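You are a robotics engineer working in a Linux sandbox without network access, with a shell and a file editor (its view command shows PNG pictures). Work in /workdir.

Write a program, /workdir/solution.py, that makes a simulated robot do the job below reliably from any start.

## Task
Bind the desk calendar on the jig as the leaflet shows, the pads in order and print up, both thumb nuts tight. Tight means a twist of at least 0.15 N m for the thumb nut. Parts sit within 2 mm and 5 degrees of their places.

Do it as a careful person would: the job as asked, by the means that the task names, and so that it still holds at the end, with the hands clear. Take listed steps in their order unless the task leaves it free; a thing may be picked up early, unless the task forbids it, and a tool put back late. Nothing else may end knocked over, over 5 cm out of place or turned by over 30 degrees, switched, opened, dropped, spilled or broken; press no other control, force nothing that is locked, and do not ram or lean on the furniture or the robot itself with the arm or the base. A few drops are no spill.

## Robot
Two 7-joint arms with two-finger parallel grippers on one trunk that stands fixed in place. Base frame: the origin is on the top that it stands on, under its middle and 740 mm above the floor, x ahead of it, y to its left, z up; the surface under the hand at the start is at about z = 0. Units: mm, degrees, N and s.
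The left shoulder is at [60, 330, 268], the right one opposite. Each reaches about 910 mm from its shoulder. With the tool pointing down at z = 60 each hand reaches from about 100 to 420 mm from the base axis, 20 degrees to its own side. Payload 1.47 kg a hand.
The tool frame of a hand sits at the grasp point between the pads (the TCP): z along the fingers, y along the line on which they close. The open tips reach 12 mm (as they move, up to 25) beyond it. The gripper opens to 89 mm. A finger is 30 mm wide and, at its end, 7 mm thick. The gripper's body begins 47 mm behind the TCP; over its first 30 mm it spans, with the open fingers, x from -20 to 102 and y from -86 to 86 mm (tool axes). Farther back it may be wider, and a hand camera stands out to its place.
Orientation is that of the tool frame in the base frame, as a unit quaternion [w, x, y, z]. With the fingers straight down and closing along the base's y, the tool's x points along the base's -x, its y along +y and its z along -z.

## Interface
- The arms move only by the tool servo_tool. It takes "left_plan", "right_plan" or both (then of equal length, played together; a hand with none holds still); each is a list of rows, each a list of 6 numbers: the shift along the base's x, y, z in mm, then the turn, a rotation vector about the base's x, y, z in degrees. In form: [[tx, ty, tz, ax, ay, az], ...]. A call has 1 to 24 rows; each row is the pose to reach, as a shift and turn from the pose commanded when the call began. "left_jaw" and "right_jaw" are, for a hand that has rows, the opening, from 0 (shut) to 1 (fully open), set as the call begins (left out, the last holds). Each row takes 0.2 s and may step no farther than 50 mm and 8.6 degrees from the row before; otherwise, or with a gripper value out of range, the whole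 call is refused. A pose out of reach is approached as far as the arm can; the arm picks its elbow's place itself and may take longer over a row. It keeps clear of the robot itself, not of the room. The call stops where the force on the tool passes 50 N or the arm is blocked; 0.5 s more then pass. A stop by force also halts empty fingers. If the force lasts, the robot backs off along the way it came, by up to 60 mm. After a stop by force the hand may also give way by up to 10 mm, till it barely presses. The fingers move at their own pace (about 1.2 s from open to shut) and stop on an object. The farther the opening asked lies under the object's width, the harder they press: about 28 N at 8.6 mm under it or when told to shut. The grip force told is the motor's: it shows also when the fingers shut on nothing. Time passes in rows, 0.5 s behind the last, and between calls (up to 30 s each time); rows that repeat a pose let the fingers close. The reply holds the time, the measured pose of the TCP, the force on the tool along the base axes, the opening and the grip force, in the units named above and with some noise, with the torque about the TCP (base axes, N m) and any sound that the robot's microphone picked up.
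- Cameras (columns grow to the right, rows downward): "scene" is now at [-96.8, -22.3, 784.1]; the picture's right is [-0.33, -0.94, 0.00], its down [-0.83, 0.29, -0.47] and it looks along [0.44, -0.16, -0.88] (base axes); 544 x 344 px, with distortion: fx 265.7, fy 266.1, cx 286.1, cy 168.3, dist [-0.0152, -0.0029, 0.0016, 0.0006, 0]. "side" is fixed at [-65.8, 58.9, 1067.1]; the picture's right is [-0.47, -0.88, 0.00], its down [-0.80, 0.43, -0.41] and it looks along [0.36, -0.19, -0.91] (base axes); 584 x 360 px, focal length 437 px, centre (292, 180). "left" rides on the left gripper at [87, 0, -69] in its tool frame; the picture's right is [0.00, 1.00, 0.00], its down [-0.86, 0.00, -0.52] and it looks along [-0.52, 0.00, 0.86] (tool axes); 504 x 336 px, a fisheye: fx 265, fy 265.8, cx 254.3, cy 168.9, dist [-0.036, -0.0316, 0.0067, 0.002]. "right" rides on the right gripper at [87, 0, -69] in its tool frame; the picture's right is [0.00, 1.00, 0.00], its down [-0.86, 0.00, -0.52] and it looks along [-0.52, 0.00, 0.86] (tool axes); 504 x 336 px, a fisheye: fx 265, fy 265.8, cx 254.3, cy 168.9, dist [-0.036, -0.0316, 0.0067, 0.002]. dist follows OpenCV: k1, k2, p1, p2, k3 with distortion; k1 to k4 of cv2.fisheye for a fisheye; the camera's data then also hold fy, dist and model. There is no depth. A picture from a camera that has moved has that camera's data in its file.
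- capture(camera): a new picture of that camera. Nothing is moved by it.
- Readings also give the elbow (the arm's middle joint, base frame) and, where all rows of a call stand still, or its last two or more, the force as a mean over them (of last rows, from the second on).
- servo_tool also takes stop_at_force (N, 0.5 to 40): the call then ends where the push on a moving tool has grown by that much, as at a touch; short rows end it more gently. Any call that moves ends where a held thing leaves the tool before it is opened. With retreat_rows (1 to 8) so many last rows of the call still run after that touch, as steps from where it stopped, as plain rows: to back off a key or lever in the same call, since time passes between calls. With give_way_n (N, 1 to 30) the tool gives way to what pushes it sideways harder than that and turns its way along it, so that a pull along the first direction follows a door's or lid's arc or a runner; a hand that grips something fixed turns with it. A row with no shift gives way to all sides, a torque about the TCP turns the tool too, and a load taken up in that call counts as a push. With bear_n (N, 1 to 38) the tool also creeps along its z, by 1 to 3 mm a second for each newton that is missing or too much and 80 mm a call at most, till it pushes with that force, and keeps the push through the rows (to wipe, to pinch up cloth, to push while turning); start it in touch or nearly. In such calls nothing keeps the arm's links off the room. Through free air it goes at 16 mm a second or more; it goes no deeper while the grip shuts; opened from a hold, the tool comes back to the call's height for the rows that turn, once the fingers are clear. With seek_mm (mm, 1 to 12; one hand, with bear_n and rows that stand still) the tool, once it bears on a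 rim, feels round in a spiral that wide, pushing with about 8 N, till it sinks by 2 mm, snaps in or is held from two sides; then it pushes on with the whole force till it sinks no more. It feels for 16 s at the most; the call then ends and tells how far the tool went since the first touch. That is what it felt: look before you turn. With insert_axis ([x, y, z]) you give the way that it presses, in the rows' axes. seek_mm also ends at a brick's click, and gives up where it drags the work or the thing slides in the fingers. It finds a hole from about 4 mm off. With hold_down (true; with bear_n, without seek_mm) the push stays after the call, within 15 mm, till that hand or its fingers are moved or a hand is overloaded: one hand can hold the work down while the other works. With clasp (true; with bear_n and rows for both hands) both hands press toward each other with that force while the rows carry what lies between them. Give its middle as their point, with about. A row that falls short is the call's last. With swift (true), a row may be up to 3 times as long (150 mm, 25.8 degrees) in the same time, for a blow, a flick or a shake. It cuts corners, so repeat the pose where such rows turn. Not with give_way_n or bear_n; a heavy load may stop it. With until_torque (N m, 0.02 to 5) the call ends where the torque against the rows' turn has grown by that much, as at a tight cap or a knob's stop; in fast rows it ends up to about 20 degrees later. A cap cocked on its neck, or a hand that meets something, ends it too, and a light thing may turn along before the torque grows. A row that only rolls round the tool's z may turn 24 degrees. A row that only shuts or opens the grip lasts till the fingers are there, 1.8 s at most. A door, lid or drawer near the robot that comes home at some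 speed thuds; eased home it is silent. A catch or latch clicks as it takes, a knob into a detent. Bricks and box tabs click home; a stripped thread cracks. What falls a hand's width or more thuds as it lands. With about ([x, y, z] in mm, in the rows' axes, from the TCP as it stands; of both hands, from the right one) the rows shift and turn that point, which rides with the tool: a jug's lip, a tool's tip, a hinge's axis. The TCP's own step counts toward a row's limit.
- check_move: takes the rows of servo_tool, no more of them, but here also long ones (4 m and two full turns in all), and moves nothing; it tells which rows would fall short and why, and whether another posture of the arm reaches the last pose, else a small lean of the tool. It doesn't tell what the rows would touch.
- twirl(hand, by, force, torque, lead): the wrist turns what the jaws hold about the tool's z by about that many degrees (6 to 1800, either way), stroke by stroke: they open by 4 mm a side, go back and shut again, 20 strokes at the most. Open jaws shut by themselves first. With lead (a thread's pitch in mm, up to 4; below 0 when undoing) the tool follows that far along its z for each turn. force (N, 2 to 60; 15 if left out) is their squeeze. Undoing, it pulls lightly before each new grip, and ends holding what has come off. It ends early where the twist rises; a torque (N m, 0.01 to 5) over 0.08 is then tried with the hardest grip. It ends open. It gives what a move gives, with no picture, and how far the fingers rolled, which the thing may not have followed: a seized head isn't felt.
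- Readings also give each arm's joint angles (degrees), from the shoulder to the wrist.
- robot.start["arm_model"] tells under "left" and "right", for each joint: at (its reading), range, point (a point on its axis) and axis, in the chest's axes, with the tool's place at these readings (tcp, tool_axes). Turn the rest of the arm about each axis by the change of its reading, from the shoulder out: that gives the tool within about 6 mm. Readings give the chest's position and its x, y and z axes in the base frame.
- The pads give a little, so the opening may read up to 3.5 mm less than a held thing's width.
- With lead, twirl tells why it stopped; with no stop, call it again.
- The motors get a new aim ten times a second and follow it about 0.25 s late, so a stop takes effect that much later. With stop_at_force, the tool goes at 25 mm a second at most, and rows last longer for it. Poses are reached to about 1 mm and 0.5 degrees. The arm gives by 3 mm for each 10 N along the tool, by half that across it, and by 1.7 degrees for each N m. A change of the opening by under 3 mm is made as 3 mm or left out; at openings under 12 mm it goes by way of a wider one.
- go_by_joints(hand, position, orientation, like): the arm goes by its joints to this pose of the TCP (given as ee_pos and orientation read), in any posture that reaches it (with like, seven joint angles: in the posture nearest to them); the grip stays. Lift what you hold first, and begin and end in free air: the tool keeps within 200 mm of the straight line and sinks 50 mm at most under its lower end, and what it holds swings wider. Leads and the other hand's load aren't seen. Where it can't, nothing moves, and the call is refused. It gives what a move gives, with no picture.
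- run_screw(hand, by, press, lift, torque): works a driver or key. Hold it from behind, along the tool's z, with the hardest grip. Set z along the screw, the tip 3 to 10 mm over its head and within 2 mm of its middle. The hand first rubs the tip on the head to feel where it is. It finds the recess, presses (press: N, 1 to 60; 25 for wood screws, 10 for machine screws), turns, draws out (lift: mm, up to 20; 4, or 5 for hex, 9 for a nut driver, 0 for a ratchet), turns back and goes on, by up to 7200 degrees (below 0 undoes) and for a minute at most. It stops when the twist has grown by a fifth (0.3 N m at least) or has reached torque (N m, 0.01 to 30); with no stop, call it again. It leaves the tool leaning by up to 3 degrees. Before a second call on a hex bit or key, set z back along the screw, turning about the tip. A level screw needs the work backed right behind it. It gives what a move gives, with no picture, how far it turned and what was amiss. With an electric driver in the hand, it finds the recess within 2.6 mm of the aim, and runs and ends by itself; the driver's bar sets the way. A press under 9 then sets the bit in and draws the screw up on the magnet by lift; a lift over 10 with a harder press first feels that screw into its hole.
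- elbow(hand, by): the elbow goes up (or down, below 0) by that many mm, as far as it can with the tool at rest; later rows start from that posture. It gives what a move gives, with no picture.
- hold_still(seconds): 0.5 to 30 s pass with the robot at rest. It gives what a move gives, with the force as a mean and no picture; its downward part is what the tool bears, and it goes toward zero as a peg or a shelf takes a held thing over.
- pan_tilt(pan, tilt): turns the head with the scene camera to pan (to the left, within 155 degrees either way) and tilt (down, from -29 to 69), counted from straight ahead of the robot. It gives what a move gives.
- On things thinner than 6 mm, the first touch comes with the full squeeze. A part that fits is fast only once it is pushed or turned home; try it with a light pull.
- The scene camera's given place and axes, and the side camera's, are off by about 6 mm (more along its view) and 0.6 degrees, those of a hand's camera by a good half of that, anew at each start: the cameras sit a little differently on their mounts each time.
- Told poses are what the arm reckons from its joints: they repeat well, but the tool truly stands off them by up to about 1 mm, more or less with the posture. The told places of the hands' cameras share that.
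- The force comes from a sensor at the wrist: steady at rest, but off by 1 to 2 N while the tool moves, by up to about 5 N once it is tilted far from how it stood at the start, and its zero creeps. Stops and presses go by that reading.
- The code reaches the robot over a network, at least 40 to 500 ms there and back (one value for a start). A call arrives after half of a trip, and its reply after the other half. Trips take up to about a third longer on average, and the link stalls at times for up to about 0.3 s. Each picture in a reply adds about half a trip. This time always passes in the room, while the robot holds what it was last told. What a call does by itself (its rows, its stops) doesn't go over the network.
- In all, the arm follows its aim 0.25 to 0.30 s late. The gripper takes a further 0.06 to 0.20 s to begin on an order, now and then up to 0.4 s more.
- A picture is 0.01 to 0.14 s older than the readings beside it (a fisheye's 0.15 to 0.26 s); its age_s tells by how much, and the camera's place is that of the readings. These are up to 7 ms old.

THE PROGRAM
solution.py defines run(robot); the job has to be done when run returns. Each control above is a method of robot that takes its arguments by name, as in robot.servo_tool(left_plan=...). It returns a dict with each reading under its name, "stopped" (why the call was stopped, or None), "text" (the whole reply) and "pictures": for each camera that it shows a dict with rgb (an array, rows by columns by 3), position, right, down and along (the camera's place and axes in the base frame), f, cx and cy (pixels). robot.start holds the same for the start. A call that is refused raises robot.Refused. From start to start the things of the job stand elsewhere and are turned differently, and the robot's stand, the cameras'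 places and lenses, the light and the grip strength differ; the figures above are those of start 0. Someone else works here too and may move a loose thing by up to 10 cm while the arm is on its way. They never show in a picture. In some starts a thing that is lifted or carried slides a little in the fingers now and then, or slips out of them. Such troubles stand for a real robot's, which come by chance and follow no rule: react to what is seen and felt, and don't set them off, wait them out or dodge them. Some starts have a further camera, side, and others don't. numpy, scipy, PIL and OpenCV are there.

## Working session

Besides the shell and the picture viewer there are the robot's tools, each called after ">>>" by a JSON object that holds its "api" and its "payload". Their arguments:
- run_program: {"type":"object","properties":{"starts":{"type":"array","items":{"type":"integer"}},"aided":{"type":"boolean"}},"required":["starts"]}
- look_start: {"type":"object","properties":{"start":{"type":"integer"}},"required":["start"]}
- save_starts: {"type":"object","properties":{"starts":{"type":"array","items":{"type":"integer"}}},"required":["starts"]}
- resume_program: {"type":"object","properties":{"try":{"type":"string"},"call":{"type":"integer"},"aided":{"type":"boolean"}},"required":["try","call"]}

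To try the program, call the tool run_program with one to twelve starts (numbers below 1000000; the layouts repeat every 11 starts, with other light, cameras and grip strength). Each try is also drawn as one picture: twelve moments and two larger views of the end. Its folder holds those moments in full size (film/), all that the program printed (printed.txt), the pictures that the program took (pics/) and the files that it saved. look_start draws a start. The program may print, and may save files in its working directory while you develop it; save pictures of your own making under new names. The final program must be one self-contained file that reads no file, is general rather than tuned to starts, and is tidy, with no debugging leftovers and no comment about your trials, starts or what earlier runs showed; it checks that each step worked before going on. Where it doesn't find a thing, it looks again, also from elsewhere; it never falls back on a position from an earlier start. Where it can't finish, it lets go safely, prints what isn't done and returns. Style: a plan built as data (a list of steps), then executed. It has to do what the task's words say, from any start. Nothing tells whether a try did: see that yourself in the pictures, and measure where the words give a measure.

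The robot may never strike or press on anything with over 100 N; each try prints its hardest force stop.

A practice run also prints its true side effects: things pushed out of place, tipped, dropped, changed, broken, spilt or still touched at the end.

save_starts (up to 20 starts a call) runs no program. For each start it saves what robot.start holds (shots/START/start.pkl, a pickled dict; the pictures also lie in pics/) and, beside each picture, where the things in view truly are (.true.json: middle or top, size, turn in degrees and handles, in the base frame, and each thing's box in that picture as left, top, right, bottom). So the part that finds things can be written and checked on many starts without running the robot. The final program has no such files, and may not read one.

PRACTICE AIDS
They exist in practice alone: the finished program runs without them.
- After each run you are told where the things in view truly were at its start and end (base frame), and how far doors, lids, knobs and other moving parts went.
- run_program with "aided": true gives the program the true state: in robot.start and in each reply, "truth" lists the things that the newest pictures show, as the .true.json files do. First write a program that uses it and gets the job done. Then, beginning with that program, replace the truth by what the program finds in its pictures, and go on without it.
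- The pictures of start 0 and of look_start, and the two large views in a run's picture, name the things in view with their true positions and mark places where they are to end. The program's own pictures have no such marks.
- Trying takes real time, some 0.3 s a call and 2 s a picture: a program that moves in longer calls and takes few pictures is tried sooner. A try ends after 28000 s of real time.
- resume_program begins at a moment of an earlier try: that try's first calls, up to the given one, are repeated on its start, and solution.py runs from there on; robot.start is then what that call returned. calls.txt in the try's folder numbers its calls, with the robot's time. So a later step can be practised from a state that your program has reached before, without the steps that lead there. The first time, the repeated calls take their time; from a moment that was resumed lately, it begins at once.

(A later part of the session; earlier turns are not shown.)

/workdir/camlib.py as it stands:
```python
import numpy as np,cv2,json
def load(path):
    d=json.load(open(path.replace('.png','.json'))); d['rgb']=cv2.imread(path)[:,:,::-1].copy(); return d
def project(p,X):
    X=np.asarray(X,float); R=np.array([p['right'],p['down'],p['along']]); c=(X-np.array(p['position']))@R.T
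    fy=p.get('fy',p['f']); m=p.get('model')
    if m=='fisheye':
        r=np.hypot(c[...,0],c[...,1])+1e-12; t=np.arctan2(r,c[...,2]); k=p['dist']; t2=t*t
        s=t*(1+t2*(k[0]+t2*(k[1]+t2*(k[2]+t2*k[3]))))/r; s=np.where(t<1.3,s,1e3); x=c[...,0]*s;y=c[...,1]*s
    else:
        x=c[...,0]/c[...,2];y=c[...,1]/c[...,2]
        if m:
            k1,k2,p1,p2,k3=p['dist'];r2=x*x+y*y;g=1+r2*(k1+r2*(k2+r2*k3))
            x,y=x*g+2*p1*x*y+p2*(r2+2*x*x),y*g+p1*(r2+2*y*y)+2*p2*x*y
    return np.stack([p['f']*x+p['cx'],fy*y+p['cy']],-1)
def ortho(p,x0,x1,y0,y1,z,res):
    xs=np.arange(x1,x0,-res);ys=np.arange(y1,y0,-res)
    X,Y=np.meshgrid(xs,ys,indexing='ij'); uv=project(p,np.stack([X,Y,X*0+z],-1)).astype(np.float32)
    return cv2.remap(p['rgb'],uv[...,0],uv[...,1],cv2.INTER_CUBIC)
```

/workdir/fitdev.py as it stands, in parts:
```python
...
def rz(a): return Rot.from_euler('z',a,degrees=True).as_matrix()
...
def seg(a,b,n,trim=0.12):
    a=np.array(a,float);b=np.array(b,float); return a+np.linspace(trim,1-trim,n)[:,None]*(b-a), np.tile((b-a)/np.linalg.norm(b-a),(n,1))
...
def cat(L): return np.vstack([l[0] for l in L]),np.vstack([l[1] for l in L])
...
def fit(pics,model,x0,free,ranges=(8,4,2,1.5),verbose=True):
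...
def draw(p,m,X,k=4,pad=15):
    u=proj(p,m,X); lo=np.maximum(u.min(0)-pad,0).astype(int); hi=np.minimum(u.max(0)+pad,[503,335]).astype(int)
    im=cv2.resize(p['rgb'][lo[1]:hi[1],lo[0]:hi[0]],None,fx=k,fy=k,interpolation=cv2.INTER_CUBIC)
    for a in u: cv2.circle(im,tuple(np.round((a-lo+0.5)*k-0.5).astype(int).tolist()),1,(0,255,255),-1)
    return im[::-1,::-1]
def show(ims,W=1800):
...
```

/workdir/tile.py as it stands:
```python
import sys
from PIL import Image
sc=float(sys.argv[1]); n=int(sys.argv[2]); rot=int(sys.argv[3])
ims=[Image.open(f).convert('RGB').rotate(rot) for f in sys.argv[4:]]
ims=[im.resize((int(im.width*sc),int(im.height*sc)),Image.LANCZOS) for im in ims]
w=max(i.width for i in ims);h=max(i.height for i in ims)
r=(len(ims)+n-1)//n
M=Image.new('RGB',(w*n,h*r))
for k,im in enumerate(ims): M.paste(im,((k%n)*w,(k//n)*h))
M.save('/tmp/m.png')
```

>>> {"api": "run_program", "payload": {"starts": [0], "aided": true}}

```text
start 0: the program ran to its end; ended at 50 s after 24 calls; force stops 0; side effects: none; picture: runs/005_start0/film.png
truly, at the start (base frame, mm): back board middle [345.0, -456.0, 19.0], turned -83.0 degrees; orange pad middle [241.0, 215.0, 20.0], turned -91.0 degrees; yellow pad middle [437.0, -444.0, 20.0], turned -83.0 degrees; pink pad middle [427.0, 212.0, 20.0], turned -91.0 degrees; blue pad middle [252.0, -467.0, 20.0], turned -83.0 degrees; green cover middle [334.0, 214.0, 19.0], turned -91.0 degrees; walnut header bar middle [205.0, -90.0, 5.0], turned -87.0 degrees; binding post middle [384.0, -262.0, 25.0], turned -76.0 degrees; binding post middle [393.0, -104.0, 25.0], turned 145.0 degrees; thumb nut middle [114.0, -30.0, 7.0], turned 180.0 degrees; thumb nut middle [275.0, 21.0, 7.0],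 turned -56.0 degrees; leaflet middle [591.0, -110.0, 133.0], turned -90.0 degrees; pad board middle [345.0, -456.0, 9.0], turned -83.0 degrees; pad board middle [334.0, 214.0, 9.0], turned -91.0 degrees; pocket notebook middle [597.0, -580.0, 6.0], turned -86.0 degrees
truly, at the end (base frame, mm): back board middle [345.0, -456.0, 19.0], turned -83.0 degrees; orange pad middle [241.0, 215.0, 20.0], turned -91.0 degrees; yellow pad middle [437.0, -444.0, 20.0], turned -83.0 degrees; pink pad middle [427.0, 212.0, 20.0], turned -91.0 degrees; blue pad middle [252.0, -467.0, 20.0], turned -83.0 degrees; green cover middle [334.0, 214.0, 19.0], turned -91.0 degrees; walnut header bar middle [205.0, -90.0, 5.0], turned -87.0 degrees; binding post middle [384.0, -262.0, 25.0], turned -76.0 degrees; binding post middle [393.0, -104.0, 25.0], turned 145.0 degrees; thumb nut middle [114.0, -30.0, 7.0], turned 180.0 degrees; thumb nut middle [275.0, 21.0, 7.0], turned -56.0 degrees; leaflet middle [591.0, -110.0, 133.0], turned -90.0 degrees; pad board middle [345.0, -456.0, 9.0], turned -83.0 degrees; pocket notebook middle [597.0, -580.0, 6.0], turned -86.0 degrees; pad board middle [334.0, 214.0, 9.0], turned -91.0 degrees
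want [-20, -15, 0, 120, 0, 75, 100]
joints right [438.3, -467.4, 303.5] [-0.002, -0.501, 0.865, 0.0] F [-0.2, 0.4, -0.1] M [-0.06, -0.05, 0.0] open 89.0 0.1 q [-20.2, -14.8, 0.3, 119.8, -0.1, 75.1, 99.9] t 1.7 
want [20, -5, -45, 125, 0, 60, 60]
joints right [458.1, -510.1, 202.7] [-0.027, 0.738, -0.674, -0.022] F [-0.1, 0.3, -0.1] M [-0.04, -0.03, 0.0] open 89.0 0.0 q [16.7, -4.7, -41.9, 124.9, 0.7, 60.0, 59.4] t 3.5 
want [60, 5, -90, 115, 0, 65, 20]
joints right [467.6, -567.8, 240.1] [0.045, 0.906, -0.421, -0.003] F [-0.2, 0.3, -0.2] M [-0.04, -0.01, 0.0] open 89.0 0.1 q [61.1, 5.1, -91.1, 115.1, -0.1, 64.8, 20.0] t 5.4 
want [100, -5, -130, 125, 0, 55, -20]
joints right [450.2, -548.3, 155.5] [-0.041, 0.995, -0.087, -0.011] F [-0.2, 0.1, -0.1] M [-0.02, -0.03, 0.0] open 89.0 0.0 q [93.3, -5.7, -123.2, 125.3, -1.2, 54.9, -19.1] t 7.1 
move [ 451.2 -548.1  136.2] right [451.2, -547.7, 135.5] [-0.042, 0.995, -0.087, -0.011] F [-0.1, 0.2, -0.1] M [-0.02, -0.01, 0.0] open 89.0 0.1 q [93.7, -9.0, -123.2, 126.6, -4.6, 51.8, -16.6] t 8.3 
move [ 451.2 -548.1  156.2] right [451.5, -547.8, 156.3] [-0.042, 0.995, -0.087, -0.01] F [-0.2, 0.1, -0.1] M [-0.02, -0.04, 0.0] open 89.0 0.0 q [91.9, -5.9, -121.6, 125.1, -1.5, 54.9, -18.8] t 9.5 
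still right [451.6, -547.8, 156.2] [-0.042, 0.995, -0.087, -0.011] F [-0.1, 0.0, -0.2] M [0.0, -0.02, 0.0] open 89.0 0.0 q [91.9, -6.0, -121.6, 125.1, -1.5, 54.9, -18.8] t 15.2 
want [-20, -15, 0, 120, 0, 75, 100]
joints right [438.0, -467.4, 303.9] [-0.002, -0.501, 0.866, 0.0] F [-0.2, 0.1, -0.3] M [-0.02, -0.04, 0.0] open 89.0 0.1 q [-19.9, -14.8, 0.0, 119.8, -0.2, 75.1, 100.1] t 18.6 
want [100, -5, -130, 125, 0, 55, 100]
joints right [451.5, -547.9, 156.2] [0.012, -0.422, 0.906, 0.042] F [-0.1, 0.1, 0.0] M [-0.02, -0.03, 0.0] open 89.0 0.0 q [93.5, -5.8, -123.3, 125.0, -1.1, 55.0, 101.0] t 22.0 
want [-20, -15, 0, 120, 0, 75, 100]
joints right [437.6, -467.0, 304.0] [0.002, -0.501, 0.866, -0.001] F [0.0, -0.1, -0.2] M [0.02, -0.01, 0.0] open 89.0 0.0 q [-20.2, -15.2, 0.2, 120.2, 0.1, 74.8, 99.9] t 25.4 
want [-20, -15, 20, 120, 10, 75, 100]
joints right [463.4, -292.4, 297.3] [0.019, -0.622, 0.782, 0.035] F [-0.3, 0.3, -0.6] M [-0.02, -0.04, 0.0] open 89.0 0.2 q [-18.7, -14.8, 19.1, 120.0, 9.6, 75.0, 100.2] t 26.8 
want [-20, -15, 0, 120, 0, 75, 100]
joints right [438.4, -466.1, 304.2] [-0.001, -0.499, 0.866, 0.0] F [-0.2, 0.2, -0.4] M [-0.03, -0.05, 0.01] open 89.0 0.1 q [-20.5, -14.9, 0.7, 119.8, 0.1, 75.1, 100.3] t 28.9
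```

```bash
cd /workdir; cat runs/005_start0/printed.txt | sed 's/F \[.*q \[/q [/' | cut -c1-220; python3 tile.py 1 3 0 $(ls runs/005_start0/pics/*scene.png | tail -6)
```

```text
want [-20, -15, 0, 120, 0, 75, 100]
joints right [438.3, -467.4, 303.5] [-0.002, -0.501, 0.865, 0.0] q [-20.2, -14.8, 0.3, 119.8, -0.1, 75.1, 99.9] t 1.7 
want [20, -5, -45, 125, 0, 60, 60]
joints right [458.1, -510.1, 202.7] [-0.027, 0.738, -0.674, -0.022] q [16.7, -4.7, -41.9, 124.9, 0.7, 60.0, 59.4] t 3.5 
want [60, 5, -90, 115, 0, 65, 20]
joints right [467.6, -567.8, 240.1] [0.045, 0.906, -0.421, -0.003] q [61.1, 5.1, -91.1, 115.1, -0.1, 64.8, 20.0] t 5.4 
want [100, -5, -130, 125, 0, 55, -20]
joints right [450.2, -548.3, 155.5] [-0.041, 0.995, -0.087, -0.011] q [93.3, -5.7, -123.2, 125.3, -1.2, 54.9, -19.1] t 7.1 
move [ 451.2 -548.1  136.2] right [451.2, -547.7, 135.5] [-0.042, 0.995, -0.087, -0.011] q [93.7, -9.0, -123.2, 126.6, -4.6, 51.8, -16.6] t 8.3 
move [ 451.2 -548.1  156.2] right [451.5, -547.8, 156.3] [-0.042, 0.995, -0.087, -0.01] q [91.9, -5.9, -121.6, 125.1, -1.5, 54.9, -18.8] t 9.5 
still right [451.6, -547.8, 156.2] [-0.042, 0.995, -0.087, -0.011] q [91.9, -6.0, -121.6, 125.1, -1.5, 54.9, -18.8] t 15.2 
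want [-20, -15, 0, 120, 0, 75, 100]
joints right [438.0, -467.4, 303.9] [-0.002, -0.501, 0.866, 0.0] q [-19.9, -14.8, 0.0, 119.8, -0.2, 75.1, 100.1] t 18.6 
want [100, -5, -130, 125, 0, 55, 100]
joints right [451.5, -547.9, 156.2] [0.012, -0.422, 0.906, 0.042] q [93.5, -5.8, -123.3, 125.0, -1.1, 55.0, 101.0] t 22.0 
want [-20, -15, 0, 120, 0, 75, 100]
joints right [437.6, -467.0, 304.0] [0.002, -0.501, 0.866, -0.001] q [-20.2, -15.2, 0.2, 120.2, 0.1, 74.8, 99.9] t 25.4 
want [-20, -15, 20, 120, 10, 75, 100]
joints right [463.4, -292.4, 297.3] [0.019, -0.622, 0.782, 0.035] q [-18.7, -14.8, 19.1, 120.0, 9.6, 75.0, 100.2] t 26.8 
want [-20, -15, 0, 120, 0, 75, 100]
joints right [438.4, -466.1, 304.2] [-0.001, -0.499, 0.866, 0.0] q [-20.5, -14.9, 0.7, 119.8, 0.1, 75.1, 100.3] t 28.9 
```

View /tmp/m.png

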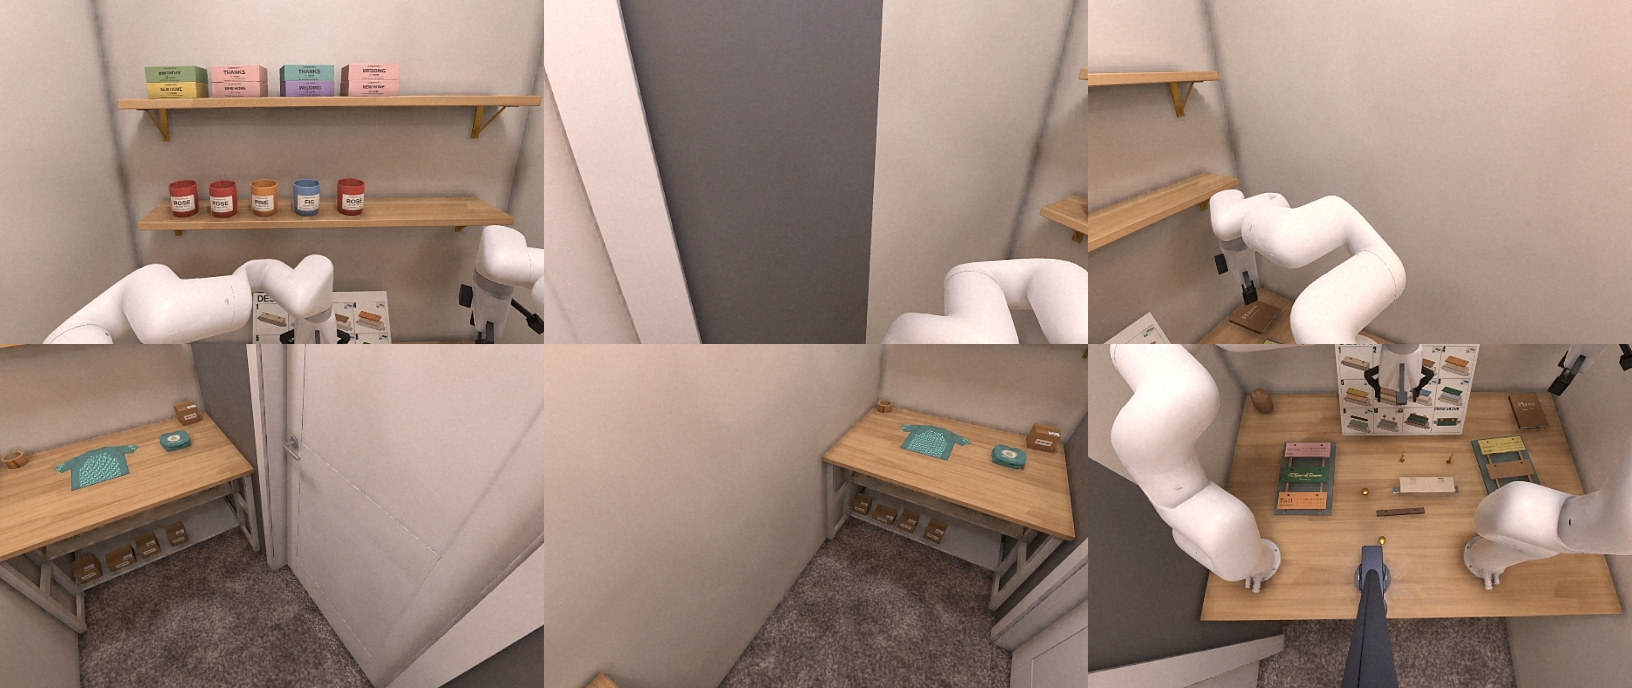

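```bash
cd /workdir; cat > g3.py <<'E'
from camlib import *
import glob,pickle
from fitdev import show,fit,rect,rz,draw,cat,seg
from scipy.spatial.transform import Rotation as Rot
F=sorted(glob.glob('runs/005_start0/pics/*scene.png'))[-6:]
def hit(p,u,v,ax,val):
    d=np.array(p['along'])+np.array(p['right'])*(u-p['cx'])/p['f']+np.array(p['down'])*(v-p['cy'])/p['f']; o=np.array(p['position']); return (o+d*(val-o[ax])/d[ax]).round()
p=load(F[0]); print(p['position'])
print('shelf front',hit(p,300,222,2,560),hit(p,140,222,2,560),hit(p,512,219,2,560),'back',hit(p,400,199,2,560),'under',hit(p,300,227,0,505),'bracket',hit(p,462,230,2,535),hit(p,178,233,2,535))
p=load(F[5]); print('desk',[hit(p,u-1088,v-344,2,0) for u,v in((1244,392),(1203,614),(1543,388),(1619,610))])
m=np.array([-3.98,2.31,9.2,0.06,0.16,0.19])
P=[load('runs/002_start0/pics/%s_left.png'%n) for n in('002','033','026')]
def leaf(v,p,m):
    x,y,a,t,w,h=v; X,T=cat([seg([0,-w/2,0],[0,w/2,0],20),seg([0,-w/2,0],[0,-w/2,h],10),seg([0,w/2,0],[0,w/2,h],10),seg([0,-w/2,h],[0,w/2,h],10)]); R=rz(a)@Rot.from_euler('y',t,degrees=True).as_matrix()
    return X@R.T+[x,y,2],T@R.T
x=fit(P,leaf,list(m)+[494,-110,0,30,420,297],range(6,12),(14,8,4,2))
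show([draw(p,m,leaf(x[6:],0,0)[0],1,300) for p in P])
E
python3 g3.py
```

```text
[-60.9, -0.1, 856.2]
shelf front [532. -35. 560.] [532. 357. 560.] [ 548. -567.  560.] back [ 683. -342.  560.] under [505. -33. 561.] bracket [ 538. -439.  535.] [524. 263. 535.]
desk [array([695., 495.,   0.]), array([-96., 467.,   0.]), array([ 714., -650.,    0.]), array([ -87., -672.,    0.])]
n 95 median 0.175 mount [-3.98  2.31  9.2   0.06  0.16  0.19] model [ 495.65 -107.92    0.23   30.09  424.65  297.1 ]
```

View /tmp/m.png

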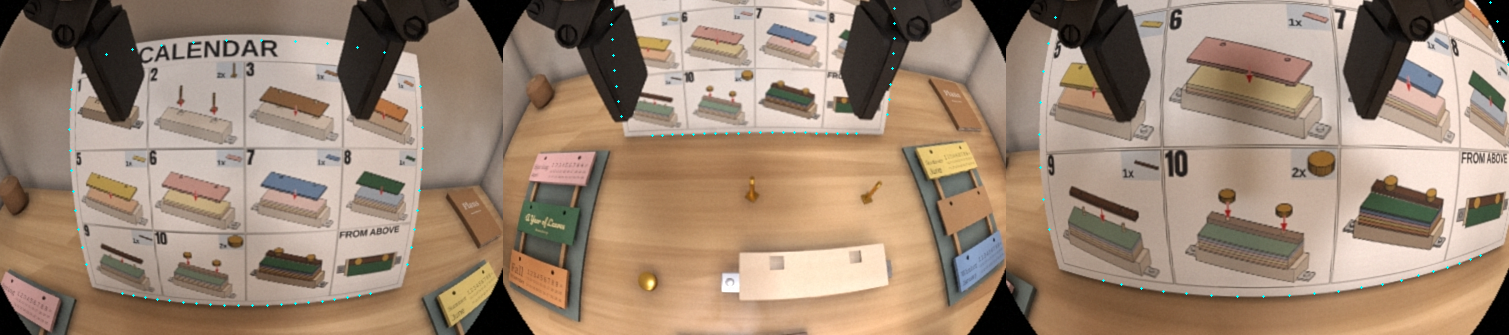

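```bash
mkdir -p /workdir/src; cd /workdir/src; cat > 1_base.py <<'E'
"""Binds the desk calendar on the jig, as its leaflet shows.

Both hand cameras are calibrated on the jig, the desk is searched for the parts, and the
steps of PLAN are then carried out one by one. Units are mm, degrees, N and N m. A pose is a
4 x 4 matrix; a part's own frame lies in the middle of its underside.
"""
import itertools
from dataclasses import dataclass, field

import cv2
import numpy as np
from scipy.optimize import least_squares
from scipy.spatial.transform import Rotation

# The leaflet's steps: the part, and for posts and nuts the pocket of the jig that it goes to.
PLAN = [
    ("binding post", 0),
    ("binding post", 1),
    ("back board", None),
    ("orange pad", None),
    ("yellow pad", None),
    ("pink pad", None),
    ("blue pad", None),
    ("green cover", None),
    ("header bar", None),
    ("thumb nut", 0),
    ("thumb nut", 1),
]


@dataclass(frozen=True)
class Sheet:
    """A flat part with two holes. Its y runs along it, its x toward the holes."""
    size: tuple
    hole_x: float
    colour: tuple  # as colour_of gives it: measured against the desk's wood


SHEETS = {
    "back board": Sheet((56, 150, 3), 18, (0.08, -0.03, -0.15)),
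    "orange pad": Sheet((56, 150, 6), 18, (0.20, -0.15, 0.00)),
    "yellow pad": Sheet((56, 150, 6), 18, (-0.17, -0.30, 0.10)),
    "pink pad": Sheet((56, 150, 6), 18, (0.00, 0.35, 0.00)),
    "blue pad": Sheet((56, 150, 6), 18, (-0.45, 0.55, -0.10)),
    "green cover": Sheet((56, 150, 3), 18, (-0.60, 0.00, -0.70)),
    "header bar": Sheet((18, 150, 9), 0, (0.08, 0.15, -0.70)),
}
HOLE_Y, HOLE_RADIUS = 45.0, 3.6
JIG_SIZE = (52.0, 170.0, 30.0)
POCKET_X, POCKET_SIDE, POCKET_DEPTH = 14.0, 15.0, 3.0
POST_LENGTH, POST_RADIUS, POST_HEAD, POST_HEAD_HEIGHT = 50.0, 2.85, 14.0, 3.0
NUT_RADIUS, NUT_HEIGHT = 11.5, 14.0
RAIL_HEIGHT = 17.0
LEAFLET_WIDTH, LEAFLET_HEIGHT, LEAFLET_LEAN = 420.0, 306.0, 30.0
FULL_OPENING = 89.0


class Trouble(Exception):
    """Something that was tried did not work; it may be tried again."""


# ---------------------------------------------------------------- poses

def shift(x=0.0, y=0.0, z=0.0):
    pose = np.eye(4)
    pose[:3, 3] = x, y, z
    return pose


def turn(x=0.0, y=0.0, z=0.0):
    """The turn by a rotation vector."""
    pose = np.eye(4)
    pose[:3, :3] = cv2.Rodrigues(np.radians([x, y, z], dtype=float))[0]
    return pose


def level(x, y, z, yaw=0.0):
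    return shift(x, y, z) @ turn(z=yaw)


def inverse(pose):
    return np.linalg.inv(pose)


def carry(pose, points):
    return np.asarray(points, float) @ pose[:3, :3].T + pose[:3, 3]


def difference(start, goal):
    """The shift and the rotation vector, along the base axes, that lead from start to goal."""
    rotation = Rotation.from_matrix(goal[:3, :3] @ start[:3, :3].T)
    return np.r_[goal[:3, 3] - start[:3, 3], rotation.as_rotvec(degrees=True)]


def nudged(pose, step):
    """The pose after a step as difference gives it."""
    moved = turn(*step[3:]) @ pose
    moved[:3, 3] = pose[:3, 3] + step[:3]
    return moved


def yaw_of(pose):
    return np.degrees(np.arctan2(-pose[0, 1], pose[1, 1]))


def tilt_of(pose):
    return np.degrees(np.arccos(np.clip(pose[2, 2], -1, 1)))


def wrapped(angle, period=360.0):
    return (angle + period / 2) % period - period / 2


def apart(a, b):
    """How far apart two poses are, seen from above."""
    return float(np.hypot(*(a[:2, 3] - b[:2, 3])))


def unit(vectors):
    return vectors / (np.linalg.norm(vectors, axis=-1, keepdims=True) + 1e-9)


DOWN = turn(y=180)

E
cat > 2_arm.py <<'E'

# ---------------------------------------------------------------- the robot's shape

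# Balls round the upright arm: link, then forward, outward and up from the shoulder, and radius.
ARM_BALLS = np.array([
    (0, 0, 0, -250, 60), (0, 0, 0, -195, 50), (0, 0, 0, -140, 50),
    (1, 0, 0, -70, 50), (1, 0, -10, 0, 52),
    (2, 0, -72, 0, 50), (2, 0, -62, 60, 46), (2, 0, -35, 120, 46), (2, 0, 0, 175, 48),
    (3, 0, 0, 235, 48), (3, 45, 0, 290, 50), (3, 52, 45, 293, 48),
    (4, 52, 78, 293, 46), (4, 15, 90, 330, 32), (4, -25, 76, 368, 46), (4, -25, 38, 368, 46),
    (4, -25, 0, 368, 48), (4, -25, 0, 420, 46), (4, -25, 0, 470, 46),
    (5, -25, 8, 505, 42), (5, -25, 52, 545, 30), (5, -25, 76, 590, 26), (5, -25, 58, 635, 44),
    (6, -25, 0, 635, 46), (6, -101, 0, 600, 43), (6, -101, 0, 645, 43), (6, -101, 0, 700, 43),
], float)
# Balls round the gripper's body and its camera, in the tool frame.
PALM_BALLS = np.array([
    (0, 0, -140, 40), (0, 18, -110, 36), (0, -18, -110, 36), (0, 0, -67, 20), (0, 25, -67, 20),
    (0, -25, -67, 20), (85, 0, -68, 24), (66, 0, -100, 16), (48, 0, -125, 16),
], float)
# Balls round one finger: across it, outward from its pad, back from its tip, and radius.
FINGER_BALLS = np.array(
    [(x, r, back, r) for x in (-12, -4, 4, 12) for back, r in ((3, 3.5), (10, 4), (18, 4.5), (26, 5))]
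    + [(x, out, back, r) for x in (-8, 8) for out, back, r in ((9, 36, 9), (13, 47, 11), (28, 61, 14))],
    float)
MAST_BALLS = np.array([(0, 0, z, 42) for z in range(0, 330, 40)]
                      + [(-60, 0, z, 60) for z in range(360, 900, 70)], float)


def tip_depth(opening):
    """How far the fingertips reach beyond the TCP; they close along an arc."""
    return float(np.sqrt(55.5 ** 2 - ((opening - 17) / 2) ** 2) - 30.4)


def gripper_balls(opening):
    x, out, back, radius = FINGER_BALLS.T
    fingers = [np.c_[x, side * (opening / 2 + out), tip_depth(opening) - back, radius] for side in (1, -1)]
    return np.vstack([PALM_BALLS] + fingers)


class Arm:
    """One arm's kinematics, from the model that the robot tells."""

    def __init__(self, side, start):
        model = start["arm_model"][side]
        self.outward = 1.0 if side == "left" else -1.0
        self.limits = np.array(model["range"], float)
        self.points = np.array(model["point"], float) + start["chest position"]
        self.axes = unit(np.array(model["axis"], float))
        self.tool = shift(*np.add(model["tcp"], start["chest position"]))
        self.tool[:3, :3] = Rotation.from_matrix(np.array(model["tool_axes"]).T).as_matrix()
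        upright = self.links(-np.array(model["at"], float))[0]
        self.points, self.axes = self.joint_lines(upright)
        self.tool = upright[7] @ self.tool
        self.shoulder = self.points[0]

    def links(self, postures):
        """For each posture, how the base and the seven links have moved from upright."""
        angles = np.radians(np.atleast_2d(postures))[:, :, None, None]
        cross = np.cross(np.eye(3), self.axes[:, None])
        joints = np.tile(np.eye(4), (len(angles), 7, 1, 1))
        joints[..., :3, :3] += np.sin(angles) * cross + (1 - np.cos(angles)) * (cross @ cross)
        joints[..., :3, 3] = self.points - np.einsum("njab,jb->nja", joints[..., :3, :3], self.points)
        links = np.tile(np.eye(4), (len(angles), 8, 1, 1))
        for j in range(7):
            links[:, j + 1] = links[:, j] @ joints[:, j]
        return links

    def joint_lines(self, links):
        rotations = links[:7, :3, :3]
        points = np.einsum("jab,jb->ja", rotations, self.points) + links[:7, :3, 3]
        return points, np.einsum("jab,jb->ja", rotations, self.axes)

    def tool_at(self, posture):
        return self.links(posture)[0, 7] @ self.tool

    def solve(self, goal, swivel=0.0):
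        """The elbow-up posture that reaches goal with the third joint at swivel, or None."""
        reach = goal[:3, 3] - self.shoulder
        bearing = -self.outward * np.degrees(np.arctan2(reach[1], reach[0]))
        bend = np.interp(np.hypot(*reach[:2]), (200, 450, 650, 750), (175, 130, 75, 45))
        lean = 0.6 * (145 - bend)
        posture = np.array([bearing - swivel, lean * np.cos(np.radians(swivel)), swivel, bend, 0,
                            180 - lean - bend, 0])
        seen = self.tool_at(posture)
        roll = np.degrees(np.arctan2(goal[:3, 0] @ seen[:3, 1], goal[:3, 0] @ seen[:3, 0]))
        posture[6] = -self.outward * roll
        posture = self.follow(posture, goal, (0, 1, 3, 4, 5, 6))
        if posture is not None:
            posture[6] = wrapped(posture[6])
        return posture

    def follow(self, posture, goal, joints=range(7)):
        """Where the least motion of these joints takes the arm to reach goal, or None."""
        posture, joints = np.array(posture, float), list(joints)
        for _ in range(30):
            links = self.links(posture)[0]
            tool = links[7] @ self.tool
            error = difference(tool, goal)
            if np.abs(error).max() < 0.02:
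                return posture
            points, axes = self.joint_lines(links)
            jacobian = np.c_[np.cross(axes, tool[:3, 3] - points) / 300, axes].T[:, joints]
            error[:3] = np.degrees(error[:3] / 300)
            step = jacobian.T @ np.linalg.solve(jacobian @ jacobian.T + 1e-4 * np.eye(6), error)
            posture[joints] += step * min(1.0, 20 / np.abs(step).max())
        return None

    def comfort(self, posture):
        """Degrees left to the nearest joint limit, to a straight elbow or to a straight wrist."""
        room = np.minimum(posture - self.limits[:, 0], self.limits[:, 1] - posture)
        room[3] = min(3 * room[3], posture[3] - 35)
        room[5] = min(room[5], posture[5] - 5)
        room[6] -= 8
        return float(room.min())

    def balls(self, postures, opening, load=None):
        """Centres (posture, ball, xyz) and radii: the arm's, then the gripper's, then its load's."""
        links = self.links(postures)
        own = links[:, ARM_BALLS[:, 0].astype(int)]
        upright = self.shoulder + ARM_BALLS[:, 1:4] * (1, self.outward, 1)
        arm = np.einsum("nkab,kb->nka", own[..., :3, :3], upright) + own[..., :3, 3]
        rest = gripper_balls(opening) if load is None else np.vstack([gripper_balls(opening), load])
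        tools = links[:, 7] @ self.tool
        hand = np.einsum("nab,kb->nka", tools[:, :3, :3], rest[:, :3]) + tools[:, None, :3, 3]
        return np.concatenate([arm, hand], axis=1), np.r_[ARM_BALLS[:, 4], rest[:, 3]]


def box(pose, x, y, z):
    """A box that spans these ranges in the frame of pose."""
    spans = np.array([x, y, z], float)
    return inverse(pose @ shift(*spans.mean(axis=1))), (spans[:, 1] - spans[:, 0]) / 2


def gap_to_boxes(centres, radii, boxes):
    least = np.inf
    for into, half in boxes:
        outside = np.abs(carry(into, centres)) - half
        distance = np.linalg.norm(np.maximum(outside, 0), axis=-1) + np.minimum(outside.max(axis=-1), 0)
        least = min(least, (distance - radii).min())
    return least


def gap_between(centres, radii, other_centres, other_radii):
    distance = np.linalg.norm(centres[..., :, None, :] - other_centres[..., None, :, :], axis=-1)
    return (distance - radii[:, None] - other_radii).min()


def room_boxes(jig, leaflet):
    """The walls and the shelves round the desk that the jig is bolted to, and the leaflet."""
    wide, high = (-2000, 2000), (-100, 2000)
    return [
        box(jig, wide, (645, 900), high),
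        box(jig, wide, (-800, -505), high),
        box(jig, (405, 700), wide, high),
        box(jig, (235, 700), wide, (530, 2000)),
        box(jig @ shift(235, 0, 530) @ turn(y=35), (0, 400), wide, (0, 100)),
        box(leaflet @ turn(y=LEAFLET_LEAN), (0, 130), (-LEAFLET_WIDTH / 2, LEAFLET_WIDTH / 2),
            (0, LEAFLET_HEIGHT)),
    ]

E
cd ..; cat > build.sh <<'E'
#!/bin/bash
cd /workdir
cat src/[1-8]_*.py > core.py
if [ "$1" = final ]; then cp core.py solution.py; else cat core.py ${1:-dev.py} > solution.py; fi
python3 -c "import ast;ast.parse(open('/workdir/solution.py').read())"
E
chmod +x build.sh; ./build.sh final; python3 - <<'E'
from core import *
import pickle,time
from camlib import project
np.set_printoptions(precision=1,suppress=True,linewidth=200)
ims=[]
for i,c in ((0,'side'),(10,'side'),(4,'side'),(3,'scene')):
    S=pickle.load(open(f'shots/{i}/start.pkl','rb')); p=S['pictures'][c]; k=1.4
    im=cv2.resize(p['rgb'],None,fx=k,fy=k,interpolation=cv2.INTER_CUBIC)
    for h in('left','right'):
        a=Arm(h,S); q=S[h+'_joint angles']; T=a.tool_at(q); t=time.time(); print(T[:3,3],S[h+'_ee_pos'],a.solve(T,q[2])-q,a.solve(T,-135),time.time()-t)
        C,R=a.balls(q,89); C=np.vstack([C[0],MAST_BALLS[:,:3]]); R=np.r_[R,MAST_BALLS[:,3]]
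        for x,r in zip(C,R):
            d=unit(x-p['position']); e=unit(np.cross(d,[1,0,0])); f=np.cross(d,e); an=np.linspace(0,6.28,24)[:,None]
            if d@p['along']>0.5: cv2.polylines(im,[(project(p,x+r*(np.cos(an)*e+np.sin(an)*f))*k).astype(np.int32)],False,(255,0,0),1)
    o=np.zeros((504,818,3),np.uint8); o[:im.shape[0],:im.shape[1]]=im[:504,:818]; ims.append(o)
cv2.imwrite('/tmp/m.png',np.vstack([np.hstack(ims[k:k+2]) for k in (0,2)])[:,:,::-1])
print([round(tip_depth(w),1) for w in (89,70,56,40,23,6,0)])
E
```

```text
[457.  -72.4 224.8] [457.1, -72.2, 224.7] [-0. -0.  0.  0.  0. -0. -0.] [ 188.5  -24.5 -135.    93.1  -18.1   70.  -122.7] 0.0037522315979003906
[ 363.4 -534.8  354.8] [363.9, -534.7, 355.4] [ 0. -0.  0.  0. -0. -0.  0.] [  82.8   35.1 -135.   116.1   23.9   90.3  122.2] 0.006078243255615234
[385.3 -70.5 309.1] [385.7, -69.7, 308.9] [-0. -0.  0.  0.  0. -0. -0.] [ 190.    -9.8 -135.    94.9   -7.1   78.2 -124. ] 0.004097938537597656
[ 421.5 -449.9  331.5] [421.6, -449.8, 331.6] [ 0. -0.  0.  0. -0. -0.  0.] [ 103.4   29.7 -135.   118.2   20.7   84.2  142.2] 0.006692171096801758
[460.7 -41.1 225.8] [461.1, -40.8, 225.0] [-0. -0.  0.  0.  0. -0. -0.] [ 184.   -19.7 -135.    98.6  -14.9   67.9 -127.1] 0.003221273422241211
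[ 436.7 -454.5  268.8] [436.3, -454.7, 268.2] [-0. -0.  0.  0.  0. -0. -0.] [ 109.8   22.9 -135.   125.7   16.9   71.6  147. ] 0.003931522369384766
[386.9 -61.3 300.8] [387.1, -61.7, 300.4] [-0. -0.  0.  0.  0. -0. -0.] [ 188.4   -8.4 -135.    97.6   -6.    76.6 -125.4] 0.003489971160888672
[ 378.7 -527.1  339.4] [378.5, -527.3, 339.4] [ 0. -0.  0.  0.  0. -0.  0.] [  88.3   32.  -135.   117.8   22.    86.3  127. ] 0.003814220428466797
[11.8, 18.4, 21.6, 23.9, 25.0, 24.8, 24.4]
```

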